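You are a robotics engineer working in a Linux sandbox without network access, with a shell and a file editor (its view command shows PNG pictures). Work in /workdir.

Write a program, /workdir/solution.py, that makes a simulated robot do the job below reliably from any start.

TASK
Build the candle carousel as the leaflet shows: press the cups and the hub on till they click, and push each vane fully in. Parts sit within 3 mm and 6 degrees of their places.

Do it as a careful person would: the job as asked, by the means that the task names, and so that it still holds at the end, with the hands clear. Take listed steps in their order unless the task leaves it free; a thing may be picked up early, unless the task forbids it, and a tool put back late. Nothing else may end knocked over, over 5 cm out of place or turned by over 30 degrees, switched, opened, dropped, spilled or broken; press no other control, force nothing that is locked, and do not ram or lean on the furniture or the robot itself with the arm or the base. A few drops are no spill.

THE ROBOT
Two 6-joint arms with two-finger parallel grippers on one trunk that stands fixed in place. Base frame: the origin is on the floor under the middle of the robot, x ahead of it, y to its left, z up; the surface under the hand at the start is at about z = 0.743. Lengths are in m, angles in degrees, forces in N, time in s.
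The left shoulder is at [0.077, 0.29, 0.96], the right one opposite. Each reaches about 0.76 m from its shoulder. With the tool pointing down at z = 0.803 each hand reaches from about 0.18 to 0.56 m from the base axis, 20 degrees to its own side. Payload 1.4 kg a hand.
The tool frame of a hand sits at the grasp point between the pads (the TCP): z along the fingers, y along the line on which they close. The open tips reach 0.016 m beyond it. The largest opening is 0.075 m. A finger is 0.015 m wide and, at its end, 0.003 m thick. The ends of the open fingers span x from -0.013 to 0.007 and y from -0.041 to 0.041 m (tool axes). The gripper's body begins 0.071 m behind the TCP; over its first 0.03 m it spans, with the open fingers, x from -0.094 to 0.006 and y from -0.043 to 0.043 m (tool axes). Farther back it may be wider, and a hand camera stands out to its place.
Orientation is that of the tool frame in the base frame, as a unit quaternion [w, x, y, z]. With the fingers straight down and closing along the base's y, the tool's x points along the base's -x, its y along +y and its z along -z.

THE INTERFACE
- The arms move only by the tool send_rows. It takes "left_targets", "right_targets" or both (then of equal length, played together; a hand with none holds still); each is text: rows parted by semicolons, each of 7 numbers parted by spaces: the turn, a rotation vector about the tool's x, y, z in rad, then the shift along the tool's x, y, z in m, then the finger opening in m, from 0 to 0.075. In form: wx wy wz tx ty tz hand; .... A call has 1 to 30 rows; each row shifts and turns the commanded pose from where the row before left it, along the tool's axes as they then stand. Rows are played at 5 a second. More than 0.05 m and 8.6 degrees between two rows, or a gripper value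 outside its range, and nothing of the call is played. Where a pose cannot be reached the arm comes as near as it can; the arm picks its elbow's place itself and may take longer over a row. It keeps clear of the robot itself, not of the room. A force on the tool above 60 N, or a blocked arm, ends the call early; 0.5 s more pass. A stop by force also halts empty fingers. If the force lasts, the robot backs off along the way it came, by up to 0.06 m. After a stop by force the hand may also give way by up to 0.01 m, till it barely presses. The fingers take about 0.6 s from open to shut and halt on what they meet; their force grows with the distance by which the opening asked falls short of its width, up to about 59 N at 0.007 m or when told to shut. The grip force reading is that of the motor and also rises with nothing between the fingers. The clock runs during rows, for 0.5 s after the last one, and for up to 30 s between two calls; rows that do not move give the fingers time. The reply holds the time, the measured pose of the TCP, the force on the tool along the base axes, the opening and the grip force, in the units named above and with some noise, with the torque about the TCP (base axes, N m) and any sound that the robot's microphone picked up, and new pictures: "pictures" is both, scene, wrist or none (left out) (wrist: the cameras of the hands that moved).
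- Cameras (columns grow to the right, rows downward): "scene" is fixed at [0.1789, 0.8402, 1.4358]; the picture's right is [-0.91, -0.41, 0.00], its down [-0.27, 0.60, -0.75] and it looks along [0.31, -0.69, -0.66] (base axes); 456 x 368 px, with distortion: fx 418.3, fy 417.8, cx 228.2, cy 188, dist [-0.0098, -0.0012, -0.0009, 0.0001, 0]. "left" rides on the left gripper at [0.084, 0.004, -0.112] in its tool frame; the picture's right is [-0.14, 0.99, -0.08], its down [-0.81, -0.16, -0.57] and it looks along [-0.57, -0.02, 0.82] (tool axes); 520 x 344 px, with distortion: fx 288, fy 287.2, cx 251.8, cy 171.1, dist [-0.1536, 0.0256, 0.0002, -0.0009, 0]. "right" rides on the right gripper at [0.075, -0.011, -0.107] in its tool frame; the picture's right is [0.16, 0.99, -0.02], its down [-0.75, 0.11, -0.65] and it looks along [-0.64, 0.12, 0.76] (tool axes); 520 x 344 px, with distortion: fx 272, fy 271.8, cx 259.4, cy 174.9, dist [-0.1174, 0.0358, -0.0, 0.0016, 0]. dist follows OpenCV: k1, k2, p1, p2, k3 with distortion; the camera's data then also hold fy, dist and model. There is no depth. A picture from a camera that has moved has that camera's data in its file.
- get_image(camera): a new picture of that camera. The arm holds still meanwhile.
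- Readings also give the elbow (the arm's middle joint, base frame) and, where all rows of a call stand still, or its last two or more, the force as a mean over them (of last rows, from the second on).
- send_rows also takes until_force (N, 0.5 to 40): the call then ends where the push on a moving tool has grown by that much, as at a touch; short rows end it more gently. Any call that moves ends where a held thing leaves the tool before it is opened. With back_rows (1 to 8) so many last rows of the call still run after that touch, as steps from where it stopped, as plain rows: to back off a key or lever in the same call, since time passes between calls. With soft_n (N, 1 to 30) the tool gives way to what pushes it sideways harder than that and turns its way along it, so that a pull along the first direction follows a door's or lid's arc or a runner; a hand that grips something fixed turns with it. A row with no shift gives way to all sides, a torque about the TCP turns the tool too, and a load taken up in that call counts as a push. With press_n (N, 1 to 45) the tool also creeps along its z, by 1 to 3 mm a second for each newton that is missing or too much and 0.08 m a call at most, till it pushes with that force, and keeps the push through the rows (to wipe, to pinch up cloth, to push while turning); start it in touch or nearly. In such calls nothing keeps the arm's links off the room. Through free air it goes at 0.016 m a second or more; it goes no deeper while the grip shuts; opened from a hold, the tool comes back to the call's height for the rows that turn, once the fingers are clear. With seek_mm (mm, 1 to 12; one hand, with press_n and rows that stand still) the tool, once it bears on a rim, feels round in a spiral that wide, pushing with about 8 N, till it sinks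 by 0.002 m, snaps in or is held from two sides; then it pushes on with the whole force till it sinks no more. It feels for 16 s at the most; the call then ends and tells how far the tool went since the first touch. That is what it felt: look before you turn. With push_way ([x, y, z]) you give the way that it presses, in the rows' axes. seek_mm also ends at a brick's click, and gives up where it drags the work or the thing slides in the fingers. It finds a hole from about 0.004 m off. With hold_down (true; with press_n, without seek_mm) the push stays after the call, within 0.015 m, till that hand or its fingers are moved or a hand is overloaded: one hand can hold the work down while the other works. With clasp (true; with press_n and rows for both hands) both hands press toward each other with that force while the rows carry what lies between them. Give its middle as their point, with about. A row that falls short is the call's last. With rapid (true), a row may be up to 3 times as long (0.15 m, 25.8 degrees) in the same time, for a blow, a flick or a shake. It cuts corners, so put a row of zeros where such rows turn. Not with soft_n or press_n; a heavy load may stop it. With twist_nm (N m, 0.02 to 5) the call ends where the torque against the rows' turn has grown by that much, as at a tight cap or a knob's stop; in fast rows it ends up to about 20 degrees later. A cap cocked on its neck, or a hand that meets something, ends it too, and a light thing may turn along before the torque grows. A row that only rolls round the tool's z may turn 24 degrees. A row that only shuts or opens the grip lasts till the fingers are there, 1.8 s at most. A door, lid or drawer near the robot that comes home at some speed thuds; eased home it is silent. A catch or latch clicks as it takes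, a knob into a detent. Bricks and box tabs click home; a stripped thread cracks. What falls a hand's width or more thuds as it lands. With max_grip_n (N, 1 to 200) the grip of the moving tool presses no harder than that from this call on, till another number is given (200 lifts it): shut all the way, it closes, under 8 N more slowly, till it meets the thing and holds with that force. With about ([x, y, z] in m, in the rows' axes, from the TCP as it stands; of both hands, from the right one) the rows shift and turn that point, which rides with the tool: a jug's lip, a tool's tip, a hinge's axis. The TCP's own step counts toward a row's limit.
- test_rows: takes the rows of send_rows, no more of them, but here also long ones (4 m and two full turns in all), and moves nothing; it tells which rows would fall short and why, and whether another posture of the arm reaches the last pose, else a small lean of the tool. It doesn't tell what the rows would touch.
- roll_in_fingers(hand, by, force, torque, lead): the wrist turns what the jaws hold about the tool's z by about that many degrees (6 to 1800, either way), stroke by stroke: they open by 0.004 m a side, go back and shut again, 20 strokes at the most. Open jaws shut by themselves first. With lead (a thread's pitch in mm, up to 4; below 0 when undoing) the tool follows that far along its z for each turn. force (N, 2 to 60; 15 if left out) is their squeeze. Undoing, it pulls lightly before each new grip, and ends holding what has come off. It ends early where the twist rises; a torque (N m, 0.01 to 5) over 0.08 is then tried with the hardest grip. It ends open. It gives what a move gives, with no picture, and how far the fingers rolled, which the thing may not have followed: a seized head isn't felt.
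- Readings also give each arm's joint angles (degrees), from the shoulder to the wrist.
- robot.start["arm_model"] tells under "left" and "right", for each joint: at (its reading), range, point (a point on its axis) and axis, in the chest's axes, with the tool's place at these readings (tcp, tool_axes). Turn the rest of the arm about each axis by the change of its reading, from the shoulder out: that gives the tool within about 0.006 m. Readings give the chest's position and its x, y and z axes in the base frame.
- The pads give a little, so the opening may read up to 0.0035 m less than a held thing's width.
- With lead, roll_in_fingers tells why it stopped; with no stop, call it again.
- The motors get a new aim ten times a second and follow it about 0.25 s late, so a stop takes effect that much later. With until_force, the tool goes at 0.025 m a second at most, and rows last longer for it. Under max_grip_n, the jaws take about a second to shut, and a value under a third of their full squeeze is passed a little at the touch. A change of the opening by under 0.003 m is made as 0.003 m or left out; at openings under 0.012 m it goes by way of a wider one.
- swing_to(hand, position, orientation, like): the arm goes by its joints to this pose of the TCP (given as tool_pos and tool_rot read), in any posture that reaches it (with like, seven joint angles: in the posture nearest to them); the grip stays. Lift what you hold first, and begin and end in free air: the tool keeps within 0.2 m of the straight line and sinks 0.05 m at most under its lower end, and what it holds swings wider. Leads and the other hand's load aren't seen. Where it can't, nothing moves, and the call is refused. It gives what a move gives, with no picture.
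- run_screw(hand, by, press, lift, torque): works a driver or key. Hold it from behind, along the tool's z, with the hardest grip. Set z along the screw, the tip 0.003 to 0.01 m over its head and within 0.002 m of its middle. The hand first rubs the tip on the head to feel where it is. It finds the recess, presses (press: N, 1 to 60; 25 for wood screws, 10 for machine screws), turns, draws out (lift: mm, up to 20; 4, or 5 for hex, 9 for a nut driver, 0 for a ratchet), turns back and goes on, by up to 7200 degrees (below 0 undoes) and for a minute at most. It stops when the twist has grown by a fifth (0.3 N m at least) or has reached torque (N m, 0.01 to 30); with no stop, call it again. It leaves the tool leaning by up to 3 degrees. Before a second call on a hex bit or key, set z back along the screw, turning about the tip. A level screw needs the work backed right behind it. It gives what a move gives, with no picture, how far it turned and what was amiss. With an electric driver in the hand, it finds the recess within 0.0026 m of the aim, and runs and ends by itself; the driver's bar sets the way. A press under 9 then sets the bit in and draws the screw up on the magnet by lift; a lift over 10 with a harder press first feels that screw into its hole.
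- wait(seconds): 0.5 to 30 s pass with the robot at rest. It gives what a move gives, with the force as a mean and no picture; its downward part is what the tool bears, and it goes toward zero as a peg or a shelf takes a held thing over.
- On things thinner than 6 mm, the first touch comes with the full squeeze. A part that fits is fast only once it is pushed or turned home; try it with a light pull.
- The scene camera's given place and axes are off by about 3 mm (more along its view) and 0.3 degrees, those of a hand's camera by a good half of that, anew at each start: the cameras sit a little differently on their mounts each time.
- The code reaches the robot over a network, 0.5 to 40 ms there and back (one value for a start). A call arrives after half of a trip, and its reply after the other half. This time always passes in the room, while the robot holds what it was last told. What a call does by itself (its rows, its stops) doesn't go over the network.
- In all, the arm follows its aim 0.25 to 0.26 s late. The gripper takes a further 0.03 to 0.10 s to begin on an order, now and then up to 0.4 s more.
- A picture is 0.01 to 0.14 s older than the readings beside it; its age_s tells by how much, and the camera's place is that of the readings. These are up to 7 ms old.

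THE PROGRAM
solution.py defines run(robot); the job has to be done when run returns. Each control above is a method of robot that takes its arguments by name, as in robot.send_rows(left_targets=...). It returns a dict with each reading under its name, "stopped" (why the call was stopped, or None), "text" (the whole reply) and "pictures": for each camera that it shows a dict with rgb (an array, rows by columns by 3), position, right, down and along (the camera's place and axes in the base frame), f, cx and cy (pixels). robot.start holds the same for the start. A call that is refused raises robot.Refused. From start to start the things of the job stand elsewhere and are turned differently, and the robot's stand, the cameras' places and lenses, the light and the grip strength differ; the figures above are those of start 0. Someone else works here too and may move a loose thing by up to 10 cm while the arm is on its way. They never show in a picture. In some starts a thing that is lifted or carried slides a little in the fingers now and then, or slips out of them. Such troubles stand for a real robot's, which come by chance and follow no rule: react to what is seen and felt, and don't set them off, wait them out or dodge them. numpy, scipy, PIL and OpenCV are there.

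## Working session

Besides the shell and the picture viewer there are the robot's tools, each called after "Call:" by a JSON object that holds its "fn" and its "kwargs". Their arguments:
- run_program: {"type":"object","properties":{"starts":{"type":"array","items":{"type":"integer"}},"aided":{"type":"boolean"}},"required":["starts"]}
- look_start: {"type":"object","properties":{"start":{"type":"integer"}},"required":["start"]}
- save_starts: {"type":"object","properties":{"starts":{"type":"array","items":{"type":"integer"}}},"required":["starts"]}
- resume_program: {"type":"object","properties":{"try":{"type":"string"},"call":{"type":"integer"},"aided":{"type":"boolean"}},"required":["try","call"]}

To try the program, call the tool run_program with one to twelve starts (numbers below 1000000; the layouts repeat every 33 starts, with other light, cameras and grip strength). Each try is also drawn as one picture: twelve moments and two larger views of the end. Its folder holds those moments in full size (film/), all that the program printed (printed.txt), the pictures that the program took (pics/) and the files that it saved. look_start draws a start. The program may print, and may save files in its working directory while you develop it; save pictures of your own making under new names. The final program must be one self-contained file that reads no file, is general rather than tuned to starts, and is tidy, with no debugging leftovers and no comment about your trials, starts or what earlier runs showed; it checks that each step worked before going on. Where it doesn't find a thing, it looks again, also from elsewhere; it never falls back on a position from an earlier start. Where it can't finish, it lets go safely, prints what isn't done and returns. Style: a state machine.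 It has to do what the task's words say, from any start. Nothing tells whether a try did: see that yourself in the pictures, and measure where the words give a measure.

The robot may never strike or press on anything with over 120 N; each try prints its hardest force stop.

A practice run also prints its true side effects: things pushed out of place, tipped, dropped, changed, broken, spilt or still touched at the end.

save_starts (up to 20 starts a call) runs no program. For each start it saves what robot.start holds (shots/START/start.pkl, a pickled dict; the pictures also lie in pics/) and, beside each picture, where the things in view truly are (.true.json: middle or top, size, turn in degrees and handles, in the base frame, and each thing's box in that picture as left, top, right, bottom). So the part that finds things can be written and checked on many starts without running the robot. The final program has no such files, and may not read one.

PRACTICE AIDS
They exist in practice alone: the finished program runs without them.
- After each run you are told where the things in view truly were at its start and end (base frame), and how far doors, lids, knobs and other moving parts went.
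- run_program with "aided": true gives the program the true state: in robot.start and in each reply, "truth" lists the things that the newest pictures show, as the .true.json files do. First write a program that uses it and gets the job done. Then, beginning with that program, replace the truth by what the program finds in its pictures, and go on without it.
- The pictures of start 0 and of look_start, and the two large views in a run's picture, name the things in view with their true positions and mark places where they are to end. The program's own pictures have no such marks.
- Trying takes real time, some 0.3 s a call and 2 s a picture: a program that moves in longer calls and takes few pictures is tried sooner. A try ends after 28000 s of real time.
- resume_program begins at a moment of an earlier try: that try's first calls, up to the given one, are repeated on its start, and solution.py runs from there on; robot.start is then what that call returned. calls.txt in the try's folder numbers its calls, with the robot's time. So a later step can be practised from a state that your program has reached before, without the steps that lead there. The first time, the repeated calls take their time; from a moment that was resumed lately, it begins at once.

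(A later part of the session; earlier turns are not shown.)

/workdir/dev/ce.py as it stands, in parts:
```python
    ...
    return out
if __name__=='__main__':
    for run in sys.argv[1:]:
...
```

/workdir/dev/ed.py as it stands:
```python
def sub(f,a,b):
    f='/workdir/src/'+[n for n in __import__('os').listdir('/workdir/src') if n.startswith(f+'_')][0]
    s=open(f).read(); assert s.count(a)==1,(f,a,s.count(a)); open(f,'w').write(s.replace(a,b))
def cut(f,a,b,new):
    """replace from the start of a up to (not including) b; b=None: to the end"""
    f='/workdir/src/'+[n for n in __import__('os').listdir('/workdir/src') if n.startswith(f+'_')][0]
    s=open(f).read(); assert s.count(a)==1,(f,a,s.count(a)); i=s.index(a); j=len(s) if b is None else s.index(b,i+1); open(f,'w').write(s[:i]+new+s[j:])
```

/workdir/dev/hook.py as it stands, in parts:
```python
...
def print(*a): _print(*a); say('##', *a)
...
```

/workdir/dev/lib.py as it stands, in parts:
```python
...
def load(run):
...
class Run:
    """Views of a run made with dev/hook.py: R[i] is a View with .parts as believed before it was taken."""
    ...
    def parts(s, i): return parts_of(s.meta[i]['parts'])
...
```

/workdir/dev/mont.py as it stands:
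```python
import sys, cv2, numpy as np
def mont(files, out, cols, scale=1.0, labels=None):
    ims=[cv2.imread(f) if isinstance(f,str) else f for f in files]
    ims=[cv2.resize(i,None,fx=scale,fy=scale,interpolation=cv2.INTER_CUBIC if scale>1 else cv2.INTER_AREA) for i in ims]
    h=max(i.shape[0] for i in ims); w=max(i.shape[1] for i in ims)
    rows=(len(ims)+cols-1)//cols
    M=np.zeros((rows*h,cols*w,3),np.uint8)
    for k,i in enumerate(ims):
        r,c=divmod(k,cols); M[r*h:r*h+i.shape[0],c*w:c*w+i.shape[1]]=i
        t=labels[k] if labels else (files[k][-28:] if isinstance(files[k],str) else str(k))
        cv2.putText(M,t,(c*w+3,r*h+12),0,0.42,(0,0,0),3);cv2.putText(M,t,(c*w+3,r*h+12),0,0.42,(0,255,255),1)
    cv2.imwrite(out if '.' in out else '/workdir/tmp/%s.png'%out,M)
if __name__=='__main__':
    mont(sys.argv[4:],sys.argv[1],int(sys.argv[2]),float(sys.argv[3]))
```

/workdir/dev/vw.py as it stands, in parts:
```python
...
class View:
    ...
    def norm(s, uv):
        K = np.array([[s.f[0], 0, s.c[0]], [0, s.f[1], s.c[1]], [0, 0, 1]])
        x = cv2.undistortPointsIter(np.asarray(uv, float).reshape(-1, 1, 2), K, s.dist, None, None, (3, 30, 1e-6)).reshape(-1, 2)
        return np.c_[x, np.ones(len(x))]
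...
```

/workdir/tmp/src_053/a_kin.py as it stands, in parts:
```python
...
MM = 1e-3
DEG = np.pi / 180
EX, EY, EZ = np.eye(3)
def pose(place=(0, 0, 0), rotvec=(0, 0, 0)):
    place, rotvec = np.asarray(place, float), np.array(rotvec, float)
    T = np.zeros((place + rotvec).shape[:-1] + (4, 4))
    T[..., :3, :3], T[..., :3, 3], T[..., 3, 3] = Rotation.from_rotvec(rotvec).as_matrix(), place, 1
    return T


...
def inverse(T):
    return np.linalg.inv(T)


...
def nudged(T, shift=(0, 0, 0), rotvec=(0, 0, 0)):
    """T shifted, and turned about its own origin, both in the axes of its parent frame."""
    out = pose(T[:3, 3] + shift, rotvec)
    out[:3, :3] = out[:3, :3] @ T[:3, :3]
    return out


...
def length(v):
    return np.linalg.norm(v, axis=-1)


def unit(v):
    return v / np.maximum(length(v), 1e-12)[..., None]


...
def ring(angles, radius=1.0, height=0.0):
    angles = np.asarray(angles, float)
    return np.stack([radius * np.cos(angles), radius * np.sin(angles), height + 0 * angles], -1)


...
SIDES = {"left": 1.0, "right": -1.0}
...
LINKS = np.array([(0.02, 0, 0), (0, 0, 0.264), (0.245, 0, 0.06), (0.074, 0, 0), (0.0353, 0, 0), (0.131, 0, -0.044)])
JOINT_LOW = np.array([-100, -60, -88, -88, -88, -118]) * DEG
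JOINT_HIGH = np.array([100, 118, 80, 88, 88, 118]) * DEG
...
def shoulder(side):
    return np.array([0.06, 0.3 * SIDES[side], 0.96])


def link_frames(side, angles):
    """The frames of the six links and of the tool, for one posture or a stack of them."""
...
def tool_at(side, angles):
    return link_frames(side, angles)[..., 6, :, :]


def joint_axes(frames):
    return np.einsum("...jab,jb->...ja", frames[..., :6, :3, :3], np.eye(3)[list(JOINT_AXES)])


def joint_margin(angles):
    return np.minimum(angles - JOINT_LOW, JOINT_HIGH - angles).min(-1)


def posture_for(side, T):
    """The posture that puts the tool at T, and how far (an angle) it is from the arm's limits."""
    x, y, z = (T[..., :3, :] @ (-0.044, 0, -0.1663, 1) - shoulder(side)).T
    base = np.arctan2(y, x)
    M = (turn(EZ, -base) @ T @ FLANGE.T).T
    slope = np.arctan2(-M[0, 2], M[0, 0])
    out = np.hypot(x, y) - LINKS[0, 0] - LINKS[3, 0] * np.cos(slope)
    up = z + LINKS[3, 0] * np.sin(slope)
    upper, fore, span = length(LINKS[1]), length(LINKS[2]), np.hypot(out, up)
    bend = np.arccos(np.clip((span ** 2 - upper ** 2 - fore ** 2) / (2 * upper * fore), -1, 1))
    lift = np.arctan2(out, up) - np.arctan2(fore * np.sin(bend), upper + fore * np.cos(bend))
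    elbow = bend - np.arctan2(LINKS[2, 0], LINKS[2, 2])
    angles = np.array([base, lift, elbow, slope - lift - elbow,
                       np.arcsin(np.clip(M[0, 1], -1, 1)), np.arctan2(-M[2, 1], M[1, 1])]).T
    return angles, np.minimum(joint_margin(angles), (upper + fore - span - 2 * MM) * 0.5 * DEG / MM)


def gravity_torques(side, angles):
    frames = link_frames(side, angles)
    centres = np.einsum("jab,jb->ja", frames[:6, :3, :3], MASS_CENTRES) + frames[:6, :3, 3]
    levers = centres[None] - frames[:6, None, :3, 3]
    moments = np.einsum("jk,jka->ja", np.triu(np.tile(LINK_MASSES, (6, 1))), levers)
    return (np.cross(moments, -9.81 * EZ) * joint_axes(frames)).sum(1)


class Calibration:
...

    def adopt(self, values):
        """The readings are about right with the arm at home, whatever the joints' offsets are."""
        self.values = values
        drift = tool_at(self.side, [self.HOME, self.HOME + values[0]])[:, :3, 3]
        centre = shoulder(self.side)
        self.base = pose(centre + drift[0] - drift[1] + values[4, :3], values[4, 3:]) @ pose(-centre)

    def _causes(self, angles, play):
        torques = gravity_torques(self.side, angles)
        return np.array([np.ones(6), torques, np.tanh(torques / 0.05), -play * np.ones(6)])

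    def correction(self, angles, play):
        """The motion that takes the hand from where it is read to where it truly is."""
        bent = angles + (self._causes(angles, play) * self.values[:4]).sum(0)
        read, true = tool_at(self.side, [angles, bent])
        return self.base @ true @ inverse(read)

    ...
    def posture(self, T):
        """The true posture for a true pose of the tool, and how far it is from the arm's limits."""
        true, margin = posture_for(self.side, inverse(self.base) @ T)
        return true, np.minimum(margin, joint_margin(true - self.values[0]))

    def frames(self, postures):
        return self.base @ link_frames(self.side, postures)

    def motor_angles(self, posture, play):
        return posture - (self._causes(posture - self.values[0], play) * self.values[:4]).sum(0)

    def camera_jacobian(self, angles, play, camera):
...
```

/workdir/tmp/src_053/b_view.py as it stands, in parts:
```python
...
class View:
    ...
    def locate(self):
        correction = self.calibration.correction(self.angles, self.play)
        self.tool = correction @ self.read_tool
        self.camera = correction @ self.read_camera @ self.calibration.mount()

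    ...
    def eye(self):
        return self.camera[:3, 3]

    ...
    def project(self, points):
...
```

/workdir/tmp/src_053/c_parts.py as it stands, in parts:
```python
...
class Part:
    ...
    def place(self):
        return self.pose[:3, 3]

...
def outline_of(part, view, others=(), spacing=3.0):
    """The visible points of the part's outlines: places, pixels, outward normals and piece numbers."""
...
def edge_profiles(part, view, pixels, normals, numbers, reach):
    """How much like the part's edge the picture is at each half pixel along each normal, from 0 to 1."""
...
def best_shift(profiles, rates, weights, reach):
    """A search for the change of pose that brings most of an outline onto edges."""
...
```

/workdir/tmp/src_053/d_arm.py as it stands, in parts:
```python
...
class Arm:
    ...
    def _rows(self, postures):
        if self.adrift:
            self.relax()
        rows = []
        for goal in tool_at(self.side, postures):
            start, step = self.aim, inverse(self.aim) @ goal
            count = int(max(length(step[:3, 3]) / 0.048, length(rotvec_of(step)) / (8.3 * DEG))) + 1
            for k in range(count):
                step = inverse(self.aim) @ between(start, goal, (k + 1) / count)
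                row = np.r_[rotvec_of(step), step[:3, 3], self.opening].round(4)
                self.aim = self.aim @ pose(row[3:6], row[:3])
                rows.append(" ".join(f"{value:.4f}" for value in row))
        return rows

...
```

```bash
cd /workdir/dev && cat > ce3.py <<'E'
from lib import *
# error of the camera's place against all true things (1-D scan along d), stretched views only
def scan(v,P,d):
    out=[]
    for a in np.arange(-0.2,1.41,0.05):
        w=copy.copy(v); w.camera=nudged(v.camera,(a-1)*d); s=n=0
        for p in P:
            pts,px,nr,nu=outline_of(p,w,[])
            if len(px)>10: e=edge_profiles(p,w,px,nr,nu,1); s+=e.mean(1).sum(); n+=len(px)
        out.append((s/(n+10),a,n))
    return max(out),out[24][0]
def feats(side,m,d):
    F=link_frames(side,m['angles']); ax=joint_axes(F); J=np.r_[np.cross(ax,F[6,:3,3]-F[:6,:3,3]).T,ax.T]; dq=np.linalg.solve(J,np.r_[d,0,0,0])
    sp=F[3,:3,3]-F[1,:3,3]
    return 'tcp %.0f dspan %.1f room %.0f dq %s'%(length(F[6,:3,3]-shoulder(side))*1000,unit(sp)@d*1000,(0.264+length(LINKS[2])-length(sp))*1000,(dq/DEG).round(1))
if __name__=='__main__':
  for f in sorted(glob.glob('/workdir/tmp/ce_*.pkl')):
    D=pickle.load(open(f,'rb'))
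    for x in D:
        if length(x['d'])>0.0095 and x['angles'][2]<-24*DEG and x['score']>0.5:
            print(f[-7:-4],x['side'][0],x['i'],(x['angles'][:5]/DEG).round(0),feats(x['side'],x,x['d']),(x['e']*1000).round(1),'%.2f'%x['score'])
E
OMP_NUM_THREADS=1 python3 ce3.py
```

```text
100 r 87 [ 41.  63. -42.  52. -25.] tcp 573 dspan -10.0 room 23 dq [ 1.3 -3.8  7.  -2.6 -0.4  1.4] [ 1.5 -4.3  0.3] 0.69
101 l 111 [-20.  69. -49.  50. -58.] tcp 595 dspan 11.3 room 15 dq [  0.7   5.9 -11.9   7.   -0.2   1.2] [-9.5 -1.5 -1.4] 0.74
101 l 443 [-38.  62. -47.  32. -11.] tcp 643 dspan 8.7 room 17 dq [ 1.   4.  -7.8  3.9 -0.7  0.7] [-0.6  1.4  0.2] 0.76
101 l 301 [-61.  54. -43.  67.  29.] tcp 532 dspan 4.4 room 21 dq [ 1.4  1.4 -2.6  0.5 -0.3  1.6] [-0.8 -0.6 -0.9] 0.82
101 l 374 [-70.  64. -43.  25.  33.] tcp 650 dspan 2.4 room 21 dq [ 1.3  0.7 -1.4  0.  -0.9  1.1] [ 4.  -2.3  0.8] 0.72
101 l 300 [-38.  52. -42.  68. -18.] tcp 517 dspan 8.5 room 22 dq [ 1.1  3.7 -6.8  3.5 -0.2  1.1] [-2.  -0.2 -1.3] 0.87
101 l 123 [-65.  57. -42.  64.  39.] tcp 544 dspan 3.5 room 23 dq [ 1.4  0.8 -1.6 -0.4 -0.3  1.8] [ 1.7 -0.4 -0.3] 0.79
101 l 442 [-58.  56. -32.  22.  34.] tcp 627 dspan 5.0 room 38 dq [ 1.3  1.4 -2.5  0.5 -0.9  1.1] [ 2.3 -1.7  1.4] 0.77
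101 l 225 [-55.  54. -31.  27.   4.] tcp 612 dspan 5.7 room 40 dq [ 1.3  1.7 -3.2  1.5 -0.8  1. ] [-0.4 -2.7 -1. ] 0.74
101 l 283 [-27.  53. -26.  48. -45.] tcp 541 dspan 10.3 room 49 dq [ 0.9  3.1 -6.   3.7 -0.2  1.2] [-3.9 -3.3  0. ] 0.67
101 l 124 [-25.  48. -25.  53. -38.] tcp 520 dspan 10.5 room 52 dq [ 0.9  3.1 -5.8  3.3 -0.2  1.1] [-3.6 -5.7 -0.8] 0.81
102 r 43 [ 45.  59. -42.  68. -15.] tcp 509 dspan -13.8 room 23 dq [ 2.  -5.5  9.8 -3.7 -0.2  2.1] [-2.3  0.2  0.7] 0.67
102 r 58 [ 24.  58. -41.  63. -12.] tcp 514 dspan -19.0 room 25 dq [ 1.2 -7.5 13.6 -5.8 -0.2  1.3] [ 2.6  2.1 -2.3] 0.65
102 r 69 [ 25.  56. -35.  58. -13.] tcp 515 dspan -18.8 room 33 dq [ 1.3 -6.5 11.5 -4.7 -0.2  1.3] [-0.3  2.6 -1.5] 0.60
102 r 45 [ 45.  58. -34.  61. -16.] tcp 514 dspan -14.0 room 34 dq [ 2.  -4.7  8.2 -2.9 -0.2  2.1] [-2.1  0.8 -0.5] 0.65
103 r 349 [ 17.  53. -27.  78.  47.] tcp 459 dspan 9.5 room 47 dq [-0.3  3.1 -5.2  2.4 -0.1 -0.4] [-3.1  6.  -2.8] 0.63
105 r 42 [ 19.  44. -27.  49.   2.] tcp 518 dspan 17.8 room 47 dq [ 0.3  5.4 -9.5  4.  -0.1  0.2] [ 0.  -0.4 -0.6] 0.66
t99 r 59 [ 34.  58. -37.  61.   1.] tcp 504 dspan -9.7 room 29 dq [ 0.6 -3.6  6.5 -2.9 -0.1  0.6] [ 0.1 -0.3  1.7] 0.74
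t99 r 30 [ 44.  59. -33.  39. -11.] tcp 579 dspan -8.9 room 36 dq [ 0.8 -3.   5.3 -2.2 -0.3  0.7] [ 0.8 -1.3  0.3] 0.75
t99 r 65 [ 34.  53. -30.  57.  -1.] tcp 495 dspan -9.6 room 42 dq [ 0.7 -3.1  5.4 -2.3 -0.1  0.6] [ 1.  -2.1  0.7] 0.72
t99 r 32 [ 56.  52. -25.  51. -37.] tcp 523 dspan -6.9 room 52 dq [ 1.1 -1.8  3.  -0.4 -0.2  1.3] [ 0.2 -1.8 -0.4] 0.74
107 l 32 [-54.  59. -36.  80.  37.] tcp 483 dspan -1.2 room 31 dq [-1.1 -0.5  0.2  1.1 -0.2 -1.3] [0.4 2.2 2.3] 0.70
107 l 119 [-58.  56. -31.  62.  24.] tcp 522 dspan -0.5 room 40 dq [-1.  -0.4 -0.   0.9  0.  -1.1] [ 0.4  1.6 -1.8] 0.66
109 l 217 [-23.  54. -33.  52.  -1.] tcp 526 dspan 24.8 room 36 dq [  0.6   8.6 -15.1   6.5  -0.2   0.6] [-17.3   1.1   0.5] 0.81
109 l 221 [-23.  54. -29.  46.  -1.] tcp 532 dspan 25.3 room 44 dq [  0.6   7.9 -13.9   6.   -0.2   0.6] [-15.6   0.    2.9] 0.77
109 l 156 [-16.  50. -25.  50. -34.] tcp 532 dspan 25.4 room 51 dq [  0.3   7.7 -13.1   5.6  -0.1   0.3] [-15.1   1.    0.8] 0.80
```

```bash
cd /workdir/dev && cat > ce4.py <<'E'
from lib import *
def true_parts(R,i):
    T=R.meta[i]['truth']; T=T.get('things') if isinstance(T,dict) else T; out=[]; v=R.meta[i]
    for p in R.parts(max(i,28)):
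        if p.kind in('vane','hub') or p.fallen or (p.place[2]>R.S['table']+0.005 and not p.seat): continue
        c=[np.array(t['centre'][:2])-p.place[:2] for t in T if p.kind in t['name'] and not (p.kind=='candle' and 'cup' in t['name'])]; c=[x for x in c if length(x)<0.015]
        if c: out.append(Part(p.kind,nudged(p.pose,[*min(c,key=length),0]),p.scale))
    return out
def cam_err(v,P,others,d):
    D=np.c_[0.4*d,np.diag([2,2,1.5])*MM]; w=copy.copy(v); tot=np.zeros(3)
    for reach,DD in ((30,D),(6,np.eye(3)*1.0*MM)):
        rates,prof=[],[]
        for p in P:
            pts,px,nr,nu=outline_of(p,w,others)
            if len(px)<5: continue
            rates.append(-((w.project(pts[:,None]+np.eye(3)*1e-5)-px[:,None])*nr[:,None]).sum(2)/1e-5); prof.append(edge_profiles(p,w,px,nr,nu,reach))
        if not rates: return None
        rates,prof=np.concatenate(rates),np.concatenate(prof); x=DD@best_shift(prof,rates@DD,np.ones(len(rates)),reach); tot+=x; w.camera=nudged(w.camera,x)
    k=np.clip(np.round(2*(rates@x+reach)).astype(int),1,prof.shape[1]-2); hit=np.max([prof[np.arange(len(k)),k+j] for j in(-1,0,1)],0)>0.4
    cov=np.linalg.inv(rates[hit].T@rates[hit]/4+np.eye(3)/0.02**2)
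    return tot,hit.mean(),np.sqrt(unit(d)@cov@unit(d))
if __name__=='__main__':
  for run in sys.argv[1:]:
    R=Run(run); out=[]
    for side in SIDES:
        c=R.cals[side]; drift=tool_at(side,[c.HOME,c.HOME+c.values[0]])[:,:3,3]; d=drift[0]-drift[1]; seen=[]
        if length(d)<9*MM: continue
        for i,m in enumerate(R.meta):
            if m['side']!=side or not m.get('truth') or any(abs(m['angles']-a).max()<(3 if a[2]<-15*DEG else 10)*DEG for a in seen): continue
            P=true_parts(R,i); r=cam_err(R[i],P,P,d); R.cache.clear(); seen.append(m['angles'])
            if r: out.append(dict(run=run,side=side,i=i,d=d,values=c.values,angles=m['angles'],play=m['play'],e=r[0],score=r[1],sd=r[2]))
    pickle.dump(out,open(f'/workdir/tmp/cf_{run}.pkl','wb')); print(run,len(out),flush=True)
E
export OMP_NUM_THREADS=1; time (python3 ce4.py 053_start109 053_start107 048_start101 048_start105 048_start100 048_start99 035_start44 & python3 ce4.py 053_start108 053_start110 048_start102 048_start106 048_start103 048_start104 036_start68; wait) 2>&1 | tail -20
cat > _t.py <<'E'
from lib import *
for f in sorted(glob.glob('/workdir/tmp/cf_*.pkl')):
    D=pickle.load(open(f,'rb'))
    for side in SIDES:
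        X=[x for x in D if x['side']==side and x['score']>0.5 and x['sd']<1.0*MM]
        if not X: continue
        for x in X:
            F=link_frames(side,x['angles']); ax=joint_axes(F); J=np.r_[np.cross(ax,F[6,:3,3]-F[:6,:3,3]).T,ax.T]; x['dq']=np.linalg.solve(J,np.r_[x['d'],0,0,0])/DEG
        X.sort(key=lambda x:-abs(x['dq']).max()); b=np.median([x['e'] for x in X[len(X)//3:]],0); d=X[0]['d']
        print(f[-7:-4],side,(d*1000).round(0),(X[0]['values'][0]/DEG).round(1),'base',(b*1000).round(1))
        for x in X[:14]:
            if abs(x['dq']).max()>6.5: print('   ',x['i'],(x['angles'][:5]/DEG).round(0),x['dq'][1:4].round(1),'s %.2f'%(1+(x['e']-b)@d/(d@d)),((x['e']-b)*1000).round(0),'%.2f'%x['score'])
E
python3 _t.py
```

```text
053_start108 0
053_start109 56
053_start110 71
053_start107 63
048_start102 76
048_start101 70
048_start106 69
048_start105 52
048_start100 92
048_start103 153
048_start104 0
048_start99 66
035_start44 0
036_start68 82
t68 left [12.  2.  0.] [-0.1  0.7  0.1  2.7 -0.8  0.4] base [ 0.7 -1.2  0.4]
    326 [ -8.  57. -45.  49. -17.] [ 4.7 -9.   4.4] s 0.68 [-4. -1. -0.] 0.88
    276 [  8.  60. -40.  65. -39.] [ 4.4 -8.5  4.2] s 0.80 [-3.  1.  1.] 0.83
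    271 [ -9.  51. -43.  76.  -9.] [ 4.5 -8.4  3.9] s 0.68 [-4. -1.  0.] 0.83
    205 [ -4.  50. -42.  79.  -9.] [ 4.5 -8.3  3.9] s 0.68 [-4. -1.  0.] 0.79
    270 [ 16.  62. -40.  80. -47.] [ 4.2 -8.3  3.9] s 0.74 [-3.  1.  2.] 0.80
    266 [ 25.  51. -35.  82. -27.] [ 3.8 -6.9  3. ] s 1.03 [0. 1. 1.] 0.80
    204 [ 21.  58. -33.  78. -47.] [ 3.5 -6.9  3.1] s 0.92 [-1.  0.  3.] 0.83
100 right [-16.   2.   1.] [-0.2 -0.2 -0.1 -3.6  0.7 -4.4] base [ 0.4 -0.5  0.2]
    89 [ 40.  69. -53.  60. -23.] [-5.4 10.3 -4.4] s 1.09 [-2. -1.  1.] 0.83
    81 [ 20.  61. -34.  37.  -2.] [-4.4  8.3 -3.8] s 1.02 [-0.  0.  1.] 0.96
    74 [ 49.  65. -47.  66.  12.] [-3.9  7.4 -3.7] s 0.93 [ 1. -1. -0.] 0.86
    80 [ 20.  56. -28.  37.  -2.] [-4.   7.3 -3.3] s 1.04 [-1.  0.  1.] 0.95
    34 [  8.  51. -24.  67. -41.] [-4.   7.  -2.6] s 1.05 [-1.  1.  0.] 0.90
    87 [ 41.  63. -42.  52. -25.] [-3.8  7.  -2.6] s 1.00 [-0. -2.  0.] 0.84
    144 [  3.  43. -22.  36.  -1.] [-4.1  6.8 -2.7] s 0.96 [ 1. -0.  0.] 0.98
    72 [ 48.  61. -41.  63.  15.] [-3.5  6.5 -3.4] s 0.97 [ 0. -0. -1.] 0.85
101 left [13.  2.  0.] [ 0.1  0.4  0.4  2.7 -0.9  0.4] base [-0.7 -2.2  0.6]
    100 [-20.  68. -46.  49. -58.] [  5.4 -10.9   6.5] s 0.61 [-5.  2. -0.] 0.83
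    441 [-38.  64. -51.  34. -12.] [ 4.6 -9.   4.6] s 0.67 [-4.  0.  1.] 0.73
    443 [-38.  62. -47.  32. -11.] [ 4.  -7.8  3.9] s 1.10 [1. 3. 1.] 0.75
    300 [-38.  52. -42.  68. -18.] [ 3.7 -6.8  3.5] s 0.90 [-2.  2.  0.] 0.81
102 right [-23.   2.   3.] [-0.2 -0.5  0.4 -5.9  0.2 -2.2] base [-0.5  1.1 -0.3]
    340 [ 10.  64. -43.  78.  58.] [-9.6 17.9 -9.5] s 0.67 [ 8.  0. -0.] 0.75
    175 [ 18.  55. -42.  52.  -0.] [-8.1 14.5 -6.4] s 0.81 [ 4.  0. -2.] 0.71
    58 [ 24.  58. -41.  63. -12.] [-7.5 13.6 -5.8] s 0.90 [ 2.  0. -0.] 0.83
    60 [ 23.  58. -35.  58. -11.] [-6.7 12.1 -5.1] s 0.98 [ 0. -1.  1.] 0.80
    62 [ 23.  57. -31.  54. -11.] [-6.2 11.1 -4.6] s 1.03 [-1. -1.  1.] 0.78
    77 [ 25.  53. -32.  59. -12.] [-6.2 10.8 -4.3] s 1.03 [-1. -1.  1.] 0.88
    178 [ 12.  51. -23.  20.  25.] [-6.  10.4 -4.7] s 0.96 [ 1. -3. -0.] 0.64
    293 [  2.  44. -22.  72.  40.] [-6.3 10.2 -4.2] s 0.95 [1. 1. 1.] 0.81
    290 [  2.  44. -21.  70.  50.] [-6.2 10.2 -4.3] s 0.96 [1. 2. 1.] 0.78
    43 [ 45.  59. -42.  68. -15.] [-5.5  9.8 -3.7] s 1.06 [-1. -1.  1.] 0.89
    287 [ -5.  47. -17.  71.  50.] [-5.8  9.7 -3.9] s 1.05 [-1.  2.  1.] 0.76
    51 [ 44.  60. -37.  62. -14.] [-5.1  9.2 -3.5] s 1.07 [-2. -1.  0.] 0.84
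    53 [ 45.  57. -38.  66. -13.] [-5.1  8.8 -3.3] s 1.07 [-2. -1.  0.] 0.90
    176 [10. 49. -5.  5. 27.] [-4.8  8.5 -4. ] s 0.95 [ 1.  0. -0.] 0.68
103 left [-13.   2.   5.] [ 0.1  0.1  0.6 -3.6 -0.8 -0.1] base [-0.3 -1.  -0.4]
103 right [10.  1. -3.] [-0.2 -0.2  0.1  2.4  1.1 -4.4] base [-0.8 -0.3 -0.4]
    207 [ 27.  57. -41.  81.  49.] [ 4.  -6.9  3.4] s 1.07 [ 1.  0. -1.] 0.80
105 right [17.  8.  0.] [ 0.2 -0.1  1.   3.1 -1.9 -4.8] base [ 1.5 -1.3 -0.3]
    42 [ 19.  44. -27.  49.   2.] [ 5.4 -9.5  4. ] s 0.95 [-1.  1.  2.] 0.89
    41 [ -9.  51. -24.  72. -37.] [ 4.6 -8.4  4.8] s 0.86 [-3. -0. -1.] 0.80
    85 [ -7. -13.  74.   1.  59.] [ 4.  -1.7 -7.5] s 1.21 [3. 4. 2.] 0.61
    68 [32. 39. -7. 41. 14.] [ 4.2 -7.3  3.1] s 1.00 [-1.  1. -1.] 0.76
    43 [21. 41. -5. 23. -6.] [ 4.1 -7.1  3.1] s 1.06 [1. 0. 0.] 0.90
    155 [ 45.  29. -21.  74. -26.] [ 4.6 -7.1  2. ] s 0.94 [-2.  1.  1.] 0.86
    127 [ 50.  30. -21.  72. -30.] [ 4.4 -6.7  1.7] s 0.93 [-2.  0.  2.] 0.89
    24 [ 50.  29. -20.  75. -35.] [ 4.3 -6.6  1.5] s 0.94 [-0. -2.  1.] 0.87
    62 [33. 35.  1. 29. 16.] [ 3.9 -6.6  2.7] s 1.01 [-0.  1.  0.] 0.81
106 left [-18.   2.   1.] [-0.  -0.3  0.  -4.3 -0.3 -1.6] base [-1.5 -1.4  0.1]
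    34 [ 12.  57. -37.  81.  30.] [-6.  10.9 -5.4] s 0.98 [ 0. -1. -1.] 0.91
    267 [  4.  45. -12.  62. -40.] [-4.   6.8 -2.4] s 1.03 [-0.  1.  1.] 0.75
t99 right [-12.  -1.   2.] [-0.1  0.5 -0.5 -2.2  0.1  1.7] base [ 0.5 -0.6 -0.1]
    58 [  7.  62. -53.  71.  -2.] [-6.4 12.  -5.6] s 1.03 [-1.  0. -1.] 0.95
    57 [  7.  63. -39.  56.  -2.] [-4.3  8.  -3.7] s 1.01 [-0.  1. -0.] 0.96
    56 [  7.  59. -37.  58.  -2.] [-4.   7.3 -3.3] s 1.03 [-0.  0.  0.] 0.96
107 left [-8. -4.  4.] [-0.1  0.4  0.1 -2.1  0.7  2.6] base [0.4 0.5 0.3]
109 left [27. -5. -4.] [-0.2  0.2  0.5  5.9  1.7  1.2] base [-0.8 -1.6 -0.3]
    99 [-38.  67. -59.  67.  -9.] [ 17.1 -32.8  15.9] s 0.07 [-25.   9.   1.] 0.75
    93 [-39.  65. -48.  58.  -8.] [ 11.5 -21.5  10.2] s 0.19 [-22.   6.   2.] 0.75
    81 [-39.  62. -43.  55.  -8.] [  9.8 -18.1   8.4] s 0.26 [-20.   5.   1.] 0.86
    61 [-37.  59. -44.  56.  -4.] [ 10.  -18.1   8.2] s 0.32 [-18.   4.   1.] 0.81
    79 [-39.  58. -42.  57.  -8.] [  9.5 -17.1   7.8] s 0.28 [-19.   6.   1.] 0.83
    63 [-37.  59. -40.  51.  -4.] [  9.  -16.3   7.4] s 0.34 [-18.   3.   1.] 0.67
    87 [-38.  60. -38.  51.  -9.] [  8.8 -16.    7.4] s 0.35 [-17.   5.   1.] 0.85
    201 [-22.  54. -33.  52.  -1.] [  8.6 -15.1   6.5] s 0.40 [-16.   3.   1.] 0.86
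    205 [-23.  53. -26.  44.  -1.] [  7.6 -13.3   5.7] s 0.51 [-13.   2.   2.] 0.82
    209 [-22.  50. -27.  48.  -2.] [  7.8 -13.3   5.5] s 0.50 [-13.   3.   1.] 0.77
    150 [-16.  53. -24.  47. -32.] [  7.5 -13.1   5.8] s 0.49 [-14.   4.   1.] 0.84
    233 [-43.  53. -29.  70. -41.] [  7.5 -13.    7. ] s 0.51 [-13.   4.   4.] 0.88
    164 [-17.  48. -23.  49. -32.] [  7.4 -12.5   5.3] s 0.48 [-14.   4.   2.] 0.84
    148 [-17.  50. -20.  45. -33.] [  7.1 -12.2   5.3] s 0.52 [-13.   3.   1.] 0.86
110 left [-16.   8.   7.] [ 0.6  0.4  0.8 -4.7 -2.9 -2.5] base [ 0.3 -1.2 -0.2]
    46 [-29.  64. -41.  59. -57.] [-7.2 12.3 -5.3] s 1.02 [-1. -1. -1.] 0.59
    49 [-24.  49. -28.  64. -37.] [-5.5  8.1 -2.6] s 1.06 [-1. -0.  1.] 0.82
110 right [12. -2.  2.] [-0.3  0.5  0.6  2.3  2.4 -4.8] base [ 0.1 -1.   0.1]
real	0m35.937s
user	1m3.690s
sys	0m1.037s
```

```bash
cd /workdir/dev && cat > _t.py <<'E'
from lib import *
from scipy.optimize import least_squares
A=[]
for f in sorted(glob.glob('/workdir/tmp/cf_*.pkl')):
    D=pickle.load(open(f,'rb'))
    for side in SIDES:
        X=[x for x in D if x['side']==side and x['score']>0.62 and x['sd']<1.0*MM]
        if not X: continue
        for x in X:
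            F=link_frames(side,x['angles']); ax=joint_axes(F); x['J']=np.r_[np.cross(ax,F[6,:3,3]-F[:6,:3,3]).T,ax.T]; x['dq']=np.linalg.solve(x['J'],np.r_[x['d'],0,0,0])/DEG; x['p']=F[6,:3,3]
        X.sort(key=lambda x:-abs(x['dq']).max()); b=np.median([x['e'] for x in X[len(X)//2:]],0)
        for x in X: x['r']=x['e']-b
        A+=[x for x in X if abs(x['dq']).max()>5.5]
print(len(A))
def res(p,order,second,usev):
    o=[]
    for x in A:
        D=x['d']+np.array([p[0],0,p[1]])*MM+usev*x['values'][4,:3]; dq=np.linalg.solve(x['J'],np.r_[D,0,0,0]); s=min(1,p[2]*DEG/np.linalg.norm(dq,order))
        e=tool_at(x['side'],x['angles']+s*dq)[:3,3]-x['p']-D if second else (s-1)*D
        o.append((x['r']-e)/MM)
    return np.ravel(o)
for order in (np.inf,2):
  for second in (0,1):
    for usev in (0,1):
        r=least_squares(res,[4,0,9 if order>2 else 11],args=(order,second,usev),loss='soft_l1'); e=r.fun.reshape(-1,3); print(order,second,usev,r.x,'cost %.1f'%r.cost,e.std(0),abs(e).max(0))
print(np.array([x['r'] for x in A]).std(0)*1000)
E
OMP_NUM_THREADS=1 python3 _t.py
```

```text
132
inf 0 0 [4.66 0.03 8.45] cost 194.4 [1.29 1.36 0.87] [4.76 5.34 2.93]
inf 0 1 [3.06 2.8  8.28] cost 193.7 [1.26 1.38 0.85] [4.57 5.61 2.87]
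inf 1 0 [ 3.37 -0.84  8.18] cost 209.5 [1.33 1.19 0.99] [4.52 4.55 3.14]
inf 1 1 [1.86 1.96 8.02] cost 208.6 [1.31 1.21 0.97] [4.35 4.84 3.11]
2 0 0 [ 4.78 -0.23 10.68] cost 192.3 [1.28 1.36 0.87] [4.6  5.38 2.9 ]
2 0 1 [ 3.21  2.54 10.49] cost 192.5 [1.26 1.38 0.85] [4.42 5.64 2.86]
2 1 0 [ 3.47 -1.26 10.35] cost 205.7 [1.29 1.19 1.  ] [4.32 4.53 3.19]
2 1 1 [ 1.92  1.52 10.17] cost 205.3 [1.27 1.21 0.98] [4.08 4.83 3.19]
[6.01 2.05 0.95]
```

```bash
cd /workdir && cd dev && cat > _e.py <<'E'
from ed import *
cut('a','    def adopt(self, values):','    def _causes','''    def adopt(self, values):
        """The readings are about right with the arm at home: the joints make up for what their offsets do there."""
        self.values = values
        drift = tool_at(self.side, [self.HOME, self.HOME + values[0]])[:, :3, 3]
        centre, self.make_up = shoulder(self.side), drift[0] - drift[1] + 4.7 * MM * EX
        self.base = pose(centre + drift[0] - drift[1] + values[4, :3], values[4, 3:]) @ pose(-centre)

    def shortfall(self, angles):
        """The shift that is not made up for when the arm is stretched, since the elbow gives only so much."""
        base, lift, elbow = np.asarray(angles).T[:3]
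        bend = elbow + ELBOW_CROOK
        out, up = (UPPER_ARM * share(lift) + FOREARM * share(lift + bend) for share in (np.sin, np.cos))
        need = abs(ring(base, out, up) @ self.make_up) / (UPPER_ARM * FOREARM * np.maximum(np.sin(bend), 0.01))
        return pose(np.multiply.outer(1 / np.maximum(need / (8.45 * DEG), 1) - 1, self.make_up))

''')
sub('a','return self.base @ true @ inverse(read)','return self.shortfall(angles) @ self.base @ true @ inverse(read)')
cut('a','        true, margin = posture_for(self.side, inverse(self.base) @ T)','    def motor_angles','''        true, margin = posture_for(self.side, inverse(self.base) @ T)
        for _ in range(3):
            true, margin = posture_for(self.side, inverse(self.shortfall(true) @ self.base) @ T)
        return true, np.minimum(margin, joint_margin(true - self.values[0]))

    def frames(self, postures):
        return (self.shortfall(postures) @ self.base)[..., None, :, :] @ link_frames(self.side, postures)

''')
sub('a','JOINT_LOW = ','UPPER_ARM, FOREARM, ELBOW_CROOK = length(LINKS[1]), length(LINKS[2]), np.arctan2(LINKS[2, 0], LINKS[2, 2])\nJOINT_LOW = ')
cut('a','    upper, fore, span =','def gravity_torques','''    span = np.hypot(out, up)
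    bend = np.arccos(np.clip((span ** 2 - UPPER_ARM ** 2 - FOREARM ** 2) / (2 * UPPER_ARM * FOREARM), -1, 1))
    lift = np.arctan2(out, up) - np.arctan2(FOREARM * np.sin(bend), UPPER_ARM + FOREARM * np.cos(bend))
    elbow = bend - ELBOW_CROOK
    angles = np.array([base, lift, elbow, slope - lift - elbow,
                       np.arcsin(np.clip(M[0, 1], -1, 1)), np.arctan2(-M[2, 1], M[1, 1])]).T
    return angles, np.minimum(joint_margin(angles), (UPPER_ARM + FOREARM - span - 2 * MM) * 0.5 * DEG / MM)


''')
E
python3 _e.py && cat > _t.py <<'E'
from ce4 import *
R=Run('053_start109'); c=R.cals['left']; d=c.make_up
for i in (99,93,81,201,150,32,28):
    v=R[i]; v.locate(); P=true_parts(R,i); r=cam_err(v,P,P,d); q,m=c.posture(v.tool)
    print(i,(v.angles/DEG).round(0),(r[0]*1000).round(1),'%.2f'%r[1],((c.motor_angles(q,v.play)-v.angles)/DEG).round(2),'%.1f'%(m/DEG),((c.frames(q)[6]-v.tool)[:3,3]*1000).round(2))
E
OMP_NUM_THREADS=1 python3 _t.py; grep -n "" ../runs/053_start110/dev.txt | sed -n 14,125p | grep -v "fit c\|fit m" | cut -c1-190
```

```text
99 [-38.  67. -59.  67.  -9.  38.] [-1.2  2.9 -2.4] 0.79 [-0.09 -0.98  1.88 -0.89  0.01 -0.09] 3.1 [-0.64  0.11  0.08]
93 [-39.  65. -48.  58.  -8.  37.] [-1.8  0.8 -0.8] 0.80 [-0.04 -0.32  0.62 -0.28  0.01 -0.05] 7.4 [-0.28  0.05  0.03]
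81 [-39.  62. -43.  55.  -8.  37.] [-2.2  0.3 -2. ] 0.87 [-0.03 -0.21  0.39 -0.17  0.01 -0.03] 10.4 [-0.18  0.03  0.02]
201 [-22.  54. -33.  52.  -1.  -4.] [-0.4 -1.4 -1.4] 0.87 [-0.01 -0.12  0.21 -0.07  0.   -0.01] 17.7 [-0.08  0.01  0.01]
150 [-16.  53. -24.  47. -32.  75.] [-0.4 -0.4 -1. ] 0.83 [-0.   -0.07  0.13 -0.05  0.   -0.01] 26.9 [-0.04  0.01  0.  ]
32 [ -47.   52.  -26.   70.   36. -112.] [ 2.8 -0.4  0.2] 0.84 [-0.02 -0.06  0.1   0.04 -0.01 -0.02] 5.7 [-0.04  0.01  0.  ]
28 [-29.  23.   6.  33.  -1.  -4.] [-0.3 -2.5  0.1] 0.92 [ 0.    0.01 -0.01  0.01  0.    0.  ] 48.2 [-0.  0.  0.]
17:  approach t160 c123 miss [-0.3  0.3  0.1]
18:  grasp t162 c124 width 22.2 of 22.6
19:  lift t166 c126 
24:  carry t169 c129 hold [-0.1  0.2  0.8] [-0.7 -0.3  0.8]
29:      fit sight [37, 38] foot 0.78 [-0.6  1.   0.4] [-0.  -0.   0.1]
30:  sight t176 c134 rel [ 1.2  0.5 36.7] [-1.1 -0.5 -0.4]
32:    seen rel [-1.7  0.7 18.5] [ 1.6 -0.4 -0.2]
34:    seen rel [ 1.2 -0.  11.1] [ 0.5 -0.8  0.4]
36:    seen rel [ 0.5 -0.4 11.5] [-0.1 -0.2  0. ]
37:  align t186 c153 rel [ 0.1 -0.   9.7] [-0. -0.  0.]
38:    sway 6.6 rel [ 0.2 -0.5  4.7] [-0.1 -0.2  0. ]
39:    rub rel [-0.  -4.9  4.8] [-0.6 -0.  -0.1] rel [-2.2 -3.4  3.9] [-0.5  0.4 -0.3]
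40:    sway 4.7 rel [-2.2 -3.4  3.9] [-0.5  0.4 -0.3]
41:  insert t207 c162 rel [-1.7 -5.8  4.1] [-0.3  0.5 -0.3]
42:## The cup did not go home; trying again.
43:  back_out t211 c163 
44:      fit likeness [45] foot 0.24 [ 0.2 -1.  -1.3] [-2.5  0.1 -1.3]
45:      fit likeness [46] foot 0.19 [0.2 0.1 1.5] [-0.4  1.4 -1.1]
46:      fit likeness [46] candle 0.32 [-0.3  0.1 -0.5] [-0.1 -0.1 -0. ]
47:      fit likeness [46] cup 0.18 [ 0.1 -0.   0.1] [ 0. -0.  0.]
48:      fit likeness [46] cup 0.18 [ 0.1 -0.   1.2] [0.6 0.2 0. ]
53:      fit sight [45, 46] foot 0.19 [ 0.7 -0.2 -3.1] [ 0.   0.  -1.6]
54:## Setback in 'sight': a foot is not where it was
55:  recover t225 c172 
56:      fit likeness [47] foot 0.01 [ 0.1 -0.1  0.1] [-0.3  0.   0. ]
57:      fit likeness [47] cup 0.19 [ 0.5 -0.7  1.4] [-0.2  0.   0. ]
58:      fit likeness [48] foot 0.02 [0.  0.9 0.4] [-0.  -0.4  1.3]
59:      fit likeness [48] cup 0.04 [-0.3 -0.8 -0.3] [ 0.  -0.1 -0. ]
60:      fit likeness [49] foot 0.11 [-0.3  0.1 -0.4] [-1.1  0.6 -0. ]
61:      fit likeness [49] cup 0.09 [ 0.5 -0.2  0.6] [-0.1  0.  -0. ]
62:      fit find_standing [48, 47, 49] foot 0.13 [-3.9  5.6 -2.4] [0. 0. 0.]
63:      fit find_standing [48, 47, 49] foot 0.16 [-0.5  1.2 -0.4] [ 0.   0.  -0.1]
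64:      fit find_standing [49, 47, 48] foot 0.05 [-1.1 -0.1 -0.4] [0. 0. 0.]
65:      fit find_standing [49, 47, 48] foot 0.06 [-0.5 -0.6  1.2] [0.  0.  1.8]
66:      fit likeness [50] foot 0.03 [ 0.5 -0.1 -0.2] [-0.2  0.4  0. ]
67:      fit likeness [50] cup 0.09 [-0.3  0.1 -0.3] [ 0.1 -0.  -0. ]
68:      fit likeness [51] foot 0.07 [ 0.4 -0.  -0.6] [-0.7 -0.5 -2.7]
69:      fit likeness [52] foot 0.01 [0.8 0.1 0.3] [-0.2  0.4 -0. ]
70:      fit likeness [52] cup 0.13 [0.5 0.2 0.2] [-0.2  0.2  0. ]
71:      fit find_standing [48, 50, 51, 47, 52, 49] foot 0.13 [ 4.3  3.9 -1.1] [0. 0. 0.]
72:      fit find_standing [48, 50, 51, 47, 52, 49] foot 0.18 [2.3 1.5 0.4] [ 0.   0.  -1.5]
73:      fit find_standing [52, 47, 51, 48] foot 0.07 [-2.8  4.3  3.6] [0. 0. 0.]
74:      fit find_standing [52, 47, 51, 48] foot 0.07 [-0.2  1.   0.7] [0.  0.  0.9]
75:      fit find_standing [49, 52, 47, 51, 48] foot 0.05 [ 0.2 -2.1 -0.7] [0. 0. 0.]
76:      fit find_standing [49, 52, 47, 51, 48] foot 0.05 [ 0.4 -0.3  1. ] [0.  0.  0.7]
77:  search t272 c195 parts 20
78:      fit find_standing [78, 76, 79, 55, 73, 74, 54] foot 0.22 [ 6.8  2.4 -2.9] [0. 0. 0.]
79:      fit find_standing [78, 76, 79, 55, 73, 74, 54] foot 0.30 [ 1.4  0.5 -0.3] [ 0.   0.  -0.2]
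80:      fit find_standing [66, 65, 61, 57, 58, 56, 80] foot 0.14 [ 4.6  7.1 -2.3] [0. 0. 0.]
81:      fit find_standing [66, 65, 61, 57, 58, 56, 80] foot 0.14 [0.5 1.3 0.4] [0.  0.  0.7]
82:      fit find_standing [66, 64, 61, 56, 79, 80, 73] foot 0.12 [-2.3 -1.5  1.2] [0. 0. 0.]
83:      fit find_standing [66, 64, 61, 56, 79, 80, 73] foot 0.13 [-0.9  0.2 -0.2] [0.  0.  2.8]
84:      fit find_standing [66, 64, 61, 58, 56, 79, 80] foot 0.10 [-0.9  0.6  1.2] [0. 0. 0.]
85:      fit find_standing [66, 64, 61, 58, 56, 79, 80] foot 0.10 [-0.1  2.  -0.2] [ 0.   0.  -2.9]
86:      fit find_standing [73, 56, 79, 77, 75, 68, 74] foot 0.14 [-4.4  0.1  2.4] [0. 0. 0.]
87:      fit find_standing [73, 56, 79, 77, 75, 68, 74] foot 0.19 [1.  0.2 0.2] [ 0.   0.  -1.2]
88:  survey t381 c281 parts 20
89:      fit find_standing [106, 104, 107, 103, 101, 83, 102] foot 0.19 [ 5.6  3.2 -3.6] [0. 0. 0.]
90:      fit find_standing [106, 104, 107, 103, 101, 83, 102] foot 0.26 [ 2.3  1.5 -0.8] [ 0.   0.  -1.7]
91:      fit find_standing [94, 89, 93, 86, 85, 84, 107] foot 0.11 [4.  4.  1.8] [0. 0. 0.]
92:      fit find_standing [94, 89, 93, 86, 85, 84, 107] foot 0.13 [ 2.6 -0.2  0.2] [0.  0.  1.2]
93:      fit find_standing [94, 92, 88, 89, 86, 84, 107] foot 0.10 [-0.9 -0.8 -1.1] [0. 0. 0.]
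94:      fit find_standing [94, 92, 88, 89, 86, 84, 107] foot 0.11 [-0.5  0.3  1.3] [0.  0.  0.6]
95:      fit find_standing [94, 92, 88, 89, 93, 86, 85] foot 0.09 [ 0.8  1.3 -2.1] [0. 0. 0.]
96:      fit find_standing [94, 92, 88, 89, 93, 86, 85] foot 0.09 [-0.6  1.1 -0.4] [ 0.   0.  -1.2]
97:      fit find_standing [105, 84, 106, 83, 85, 104, 107] foot 0.09 [-0.6  1.8 -3.2] [0. 0. 0.]
98:      fit find_standing [105, 84, 106, 83, 85, 104, 107] foot 0.07 [-0.3  2.6 -0.5] [ 0.   0.  -8.8]
99:  survey t484 c367 parts 20
100:      fit find_standing [122, 117, 121, 113, 114, 112, 135] foot 0.11 [4.2 2.8 0.7] [0. 0. 0.]
101:      fit find_standing [122, 117, 121, 113, 114, 112, 135] foot 0.12 [ 2.7  2.4 -0.7] [ 0.   0.  -7.6]
102:      fit find_standing [134, 132, 135, 111, 130, 110, 109] foot 0.20 [ 3.8  0.7 -3.2] [0. 0. 0.]
103:      fit find_standing [134, 132, 135, 111, 130, 110, 109] foot 0.28 [ 0.4  0.2 -0.1] [ 0.   0.  -0.1]
104:      fit find_standing [122, 120, 117, 116, 121, 113, 114] foot 0.10 [ 3.9  2.3 -1.1] [0. 0. 0.]
105:      fit find_standing [122, 120, 117, 116, 121, 113, 114] foot 0.10 [ 1.2  1.2 -0.8] [0.  0.  0.9]
106:      fit find_standing [122, 120, 117, 121, 113, 114, 112] foot 0.10 [-1.9  0.9 -0.2] [0. 0. 0.]
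107:      fit find_standing [122, 120, 117, 121, 113, 114, 112] foot 0.09 [-0.8 -0.2  0.5] [0.  0.  1.3]
108:      fit find_standing [133, 112, 134, 113, 132, 114, 135] foot 0.10 [-4.7  0.7 -1.8] [0. 0. 0.]
109:      fit find_standing [133, 112, 134, 113, 132, 114, 135] foot 0.07 [-1.1  2.6  1. ] [ 0.   0.  -0.8]
110:  survey t592 c453 parts 20
111:  survey t592 c453 parts 20
112:      fit likeness [137] foot 0.02 [-0.1  0.1 -0. ] [-0. -0.  0.]
117:## Setback in 'carry': no place for the cup
118:  recover t598 c458 
119:      fit likeness [138] foot 0.02 [ 0.1 -0.3  0.2] [-0.1  0.2  0. ]
120:      fit likeness [138] cup 0.17 [ 0.3 -0.3  0.7] [-0.  -0.2 -0. ]
121:      fit likeness [139] foot 0.07 [-0.4  0.8  0.2] [1.3 2.9 1.7]
122:      fit likeness [139] cup 0.09 [ 0.3 -0.7  1.1] [ 0.1  0.4 -0. ]
123:      fit likeness [140] foot 0.12 [ 0.2 -0.  -0.2] [-1.2  1.1 -0. ]
124:      fit likeness [140] cup 0.10 [ 0.2 -0.2  0.6] [-0.1 -0.  -0. ]
125:      fit find_standing [139, 138, 140] foot 0.14 [0.8 3.9 3.7] [0. 0. 0.]
```

```bash
cd /workdir/dev && cat > _e.py <<'E'
from ed import *
sub('a','return self.shortfall(angles) @ self.base @ true','return self.shortfall(bent) @ self.base @ true')
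sub('a','8.45 * DEG','8.3 * DEG')
E
python3 _e.py; cat show.py; python3 show.py 053_start110 a 3 0.9 43 44 45 46 47 48; sed -n 155,175p ../runs/053_start110/calls.txt | cut -c1-150
```

```text
from lib import *
# show.py RUN out cols zoom [o] i j k ...   (o: overlay the parts as believed at the next view)
R=Run(sys.argv[1]); a=sys.argv[5:]; o=a[0]=='o'; ids=[int(x) for x in a[o:]]; z=float(sys.argv[4])
ims=[cv2.resize(overlay(R[i],R.parts(min(i+1,len(R)-1)),zoom=2),None,fx=z/2,fy=z/2,interpolation=cv2.INTER_AREA) if o else cv2.resize(R[i].rgb[::-1,::-1,::-1].copy(),None,fx=z,fy=z,interpolation=cv2.INTER_CUBIC) for i in ids]
mont(ims,sys.argv[2],int(sys.argv[3]),1,['%d %s'%(i,R[i].side) for i in ids])
155 189.5 s send_rows
156 191.2 s send_rows
157 192.1 s send_rows
158 198.6 s send_rows
159 203.2 s send_rows
160 204.3 s send_rows
161 206.0 s send_rows
162 206.9 s send_rows
163 211.0 s send_rows
164 211.7 s send_rows
165 211.7 s get_image
166 220.1 s send_rows
167 221.2 s send_rows
168 221.9 s send_rows
169 221.9 s get_image
170 223.1 s swing_to
171 223.9 s swing_to
172 225.0 s send_rows
173 226.1 s send_rows
174 226.9 s send_rows
175 230.2 s send_rows
```

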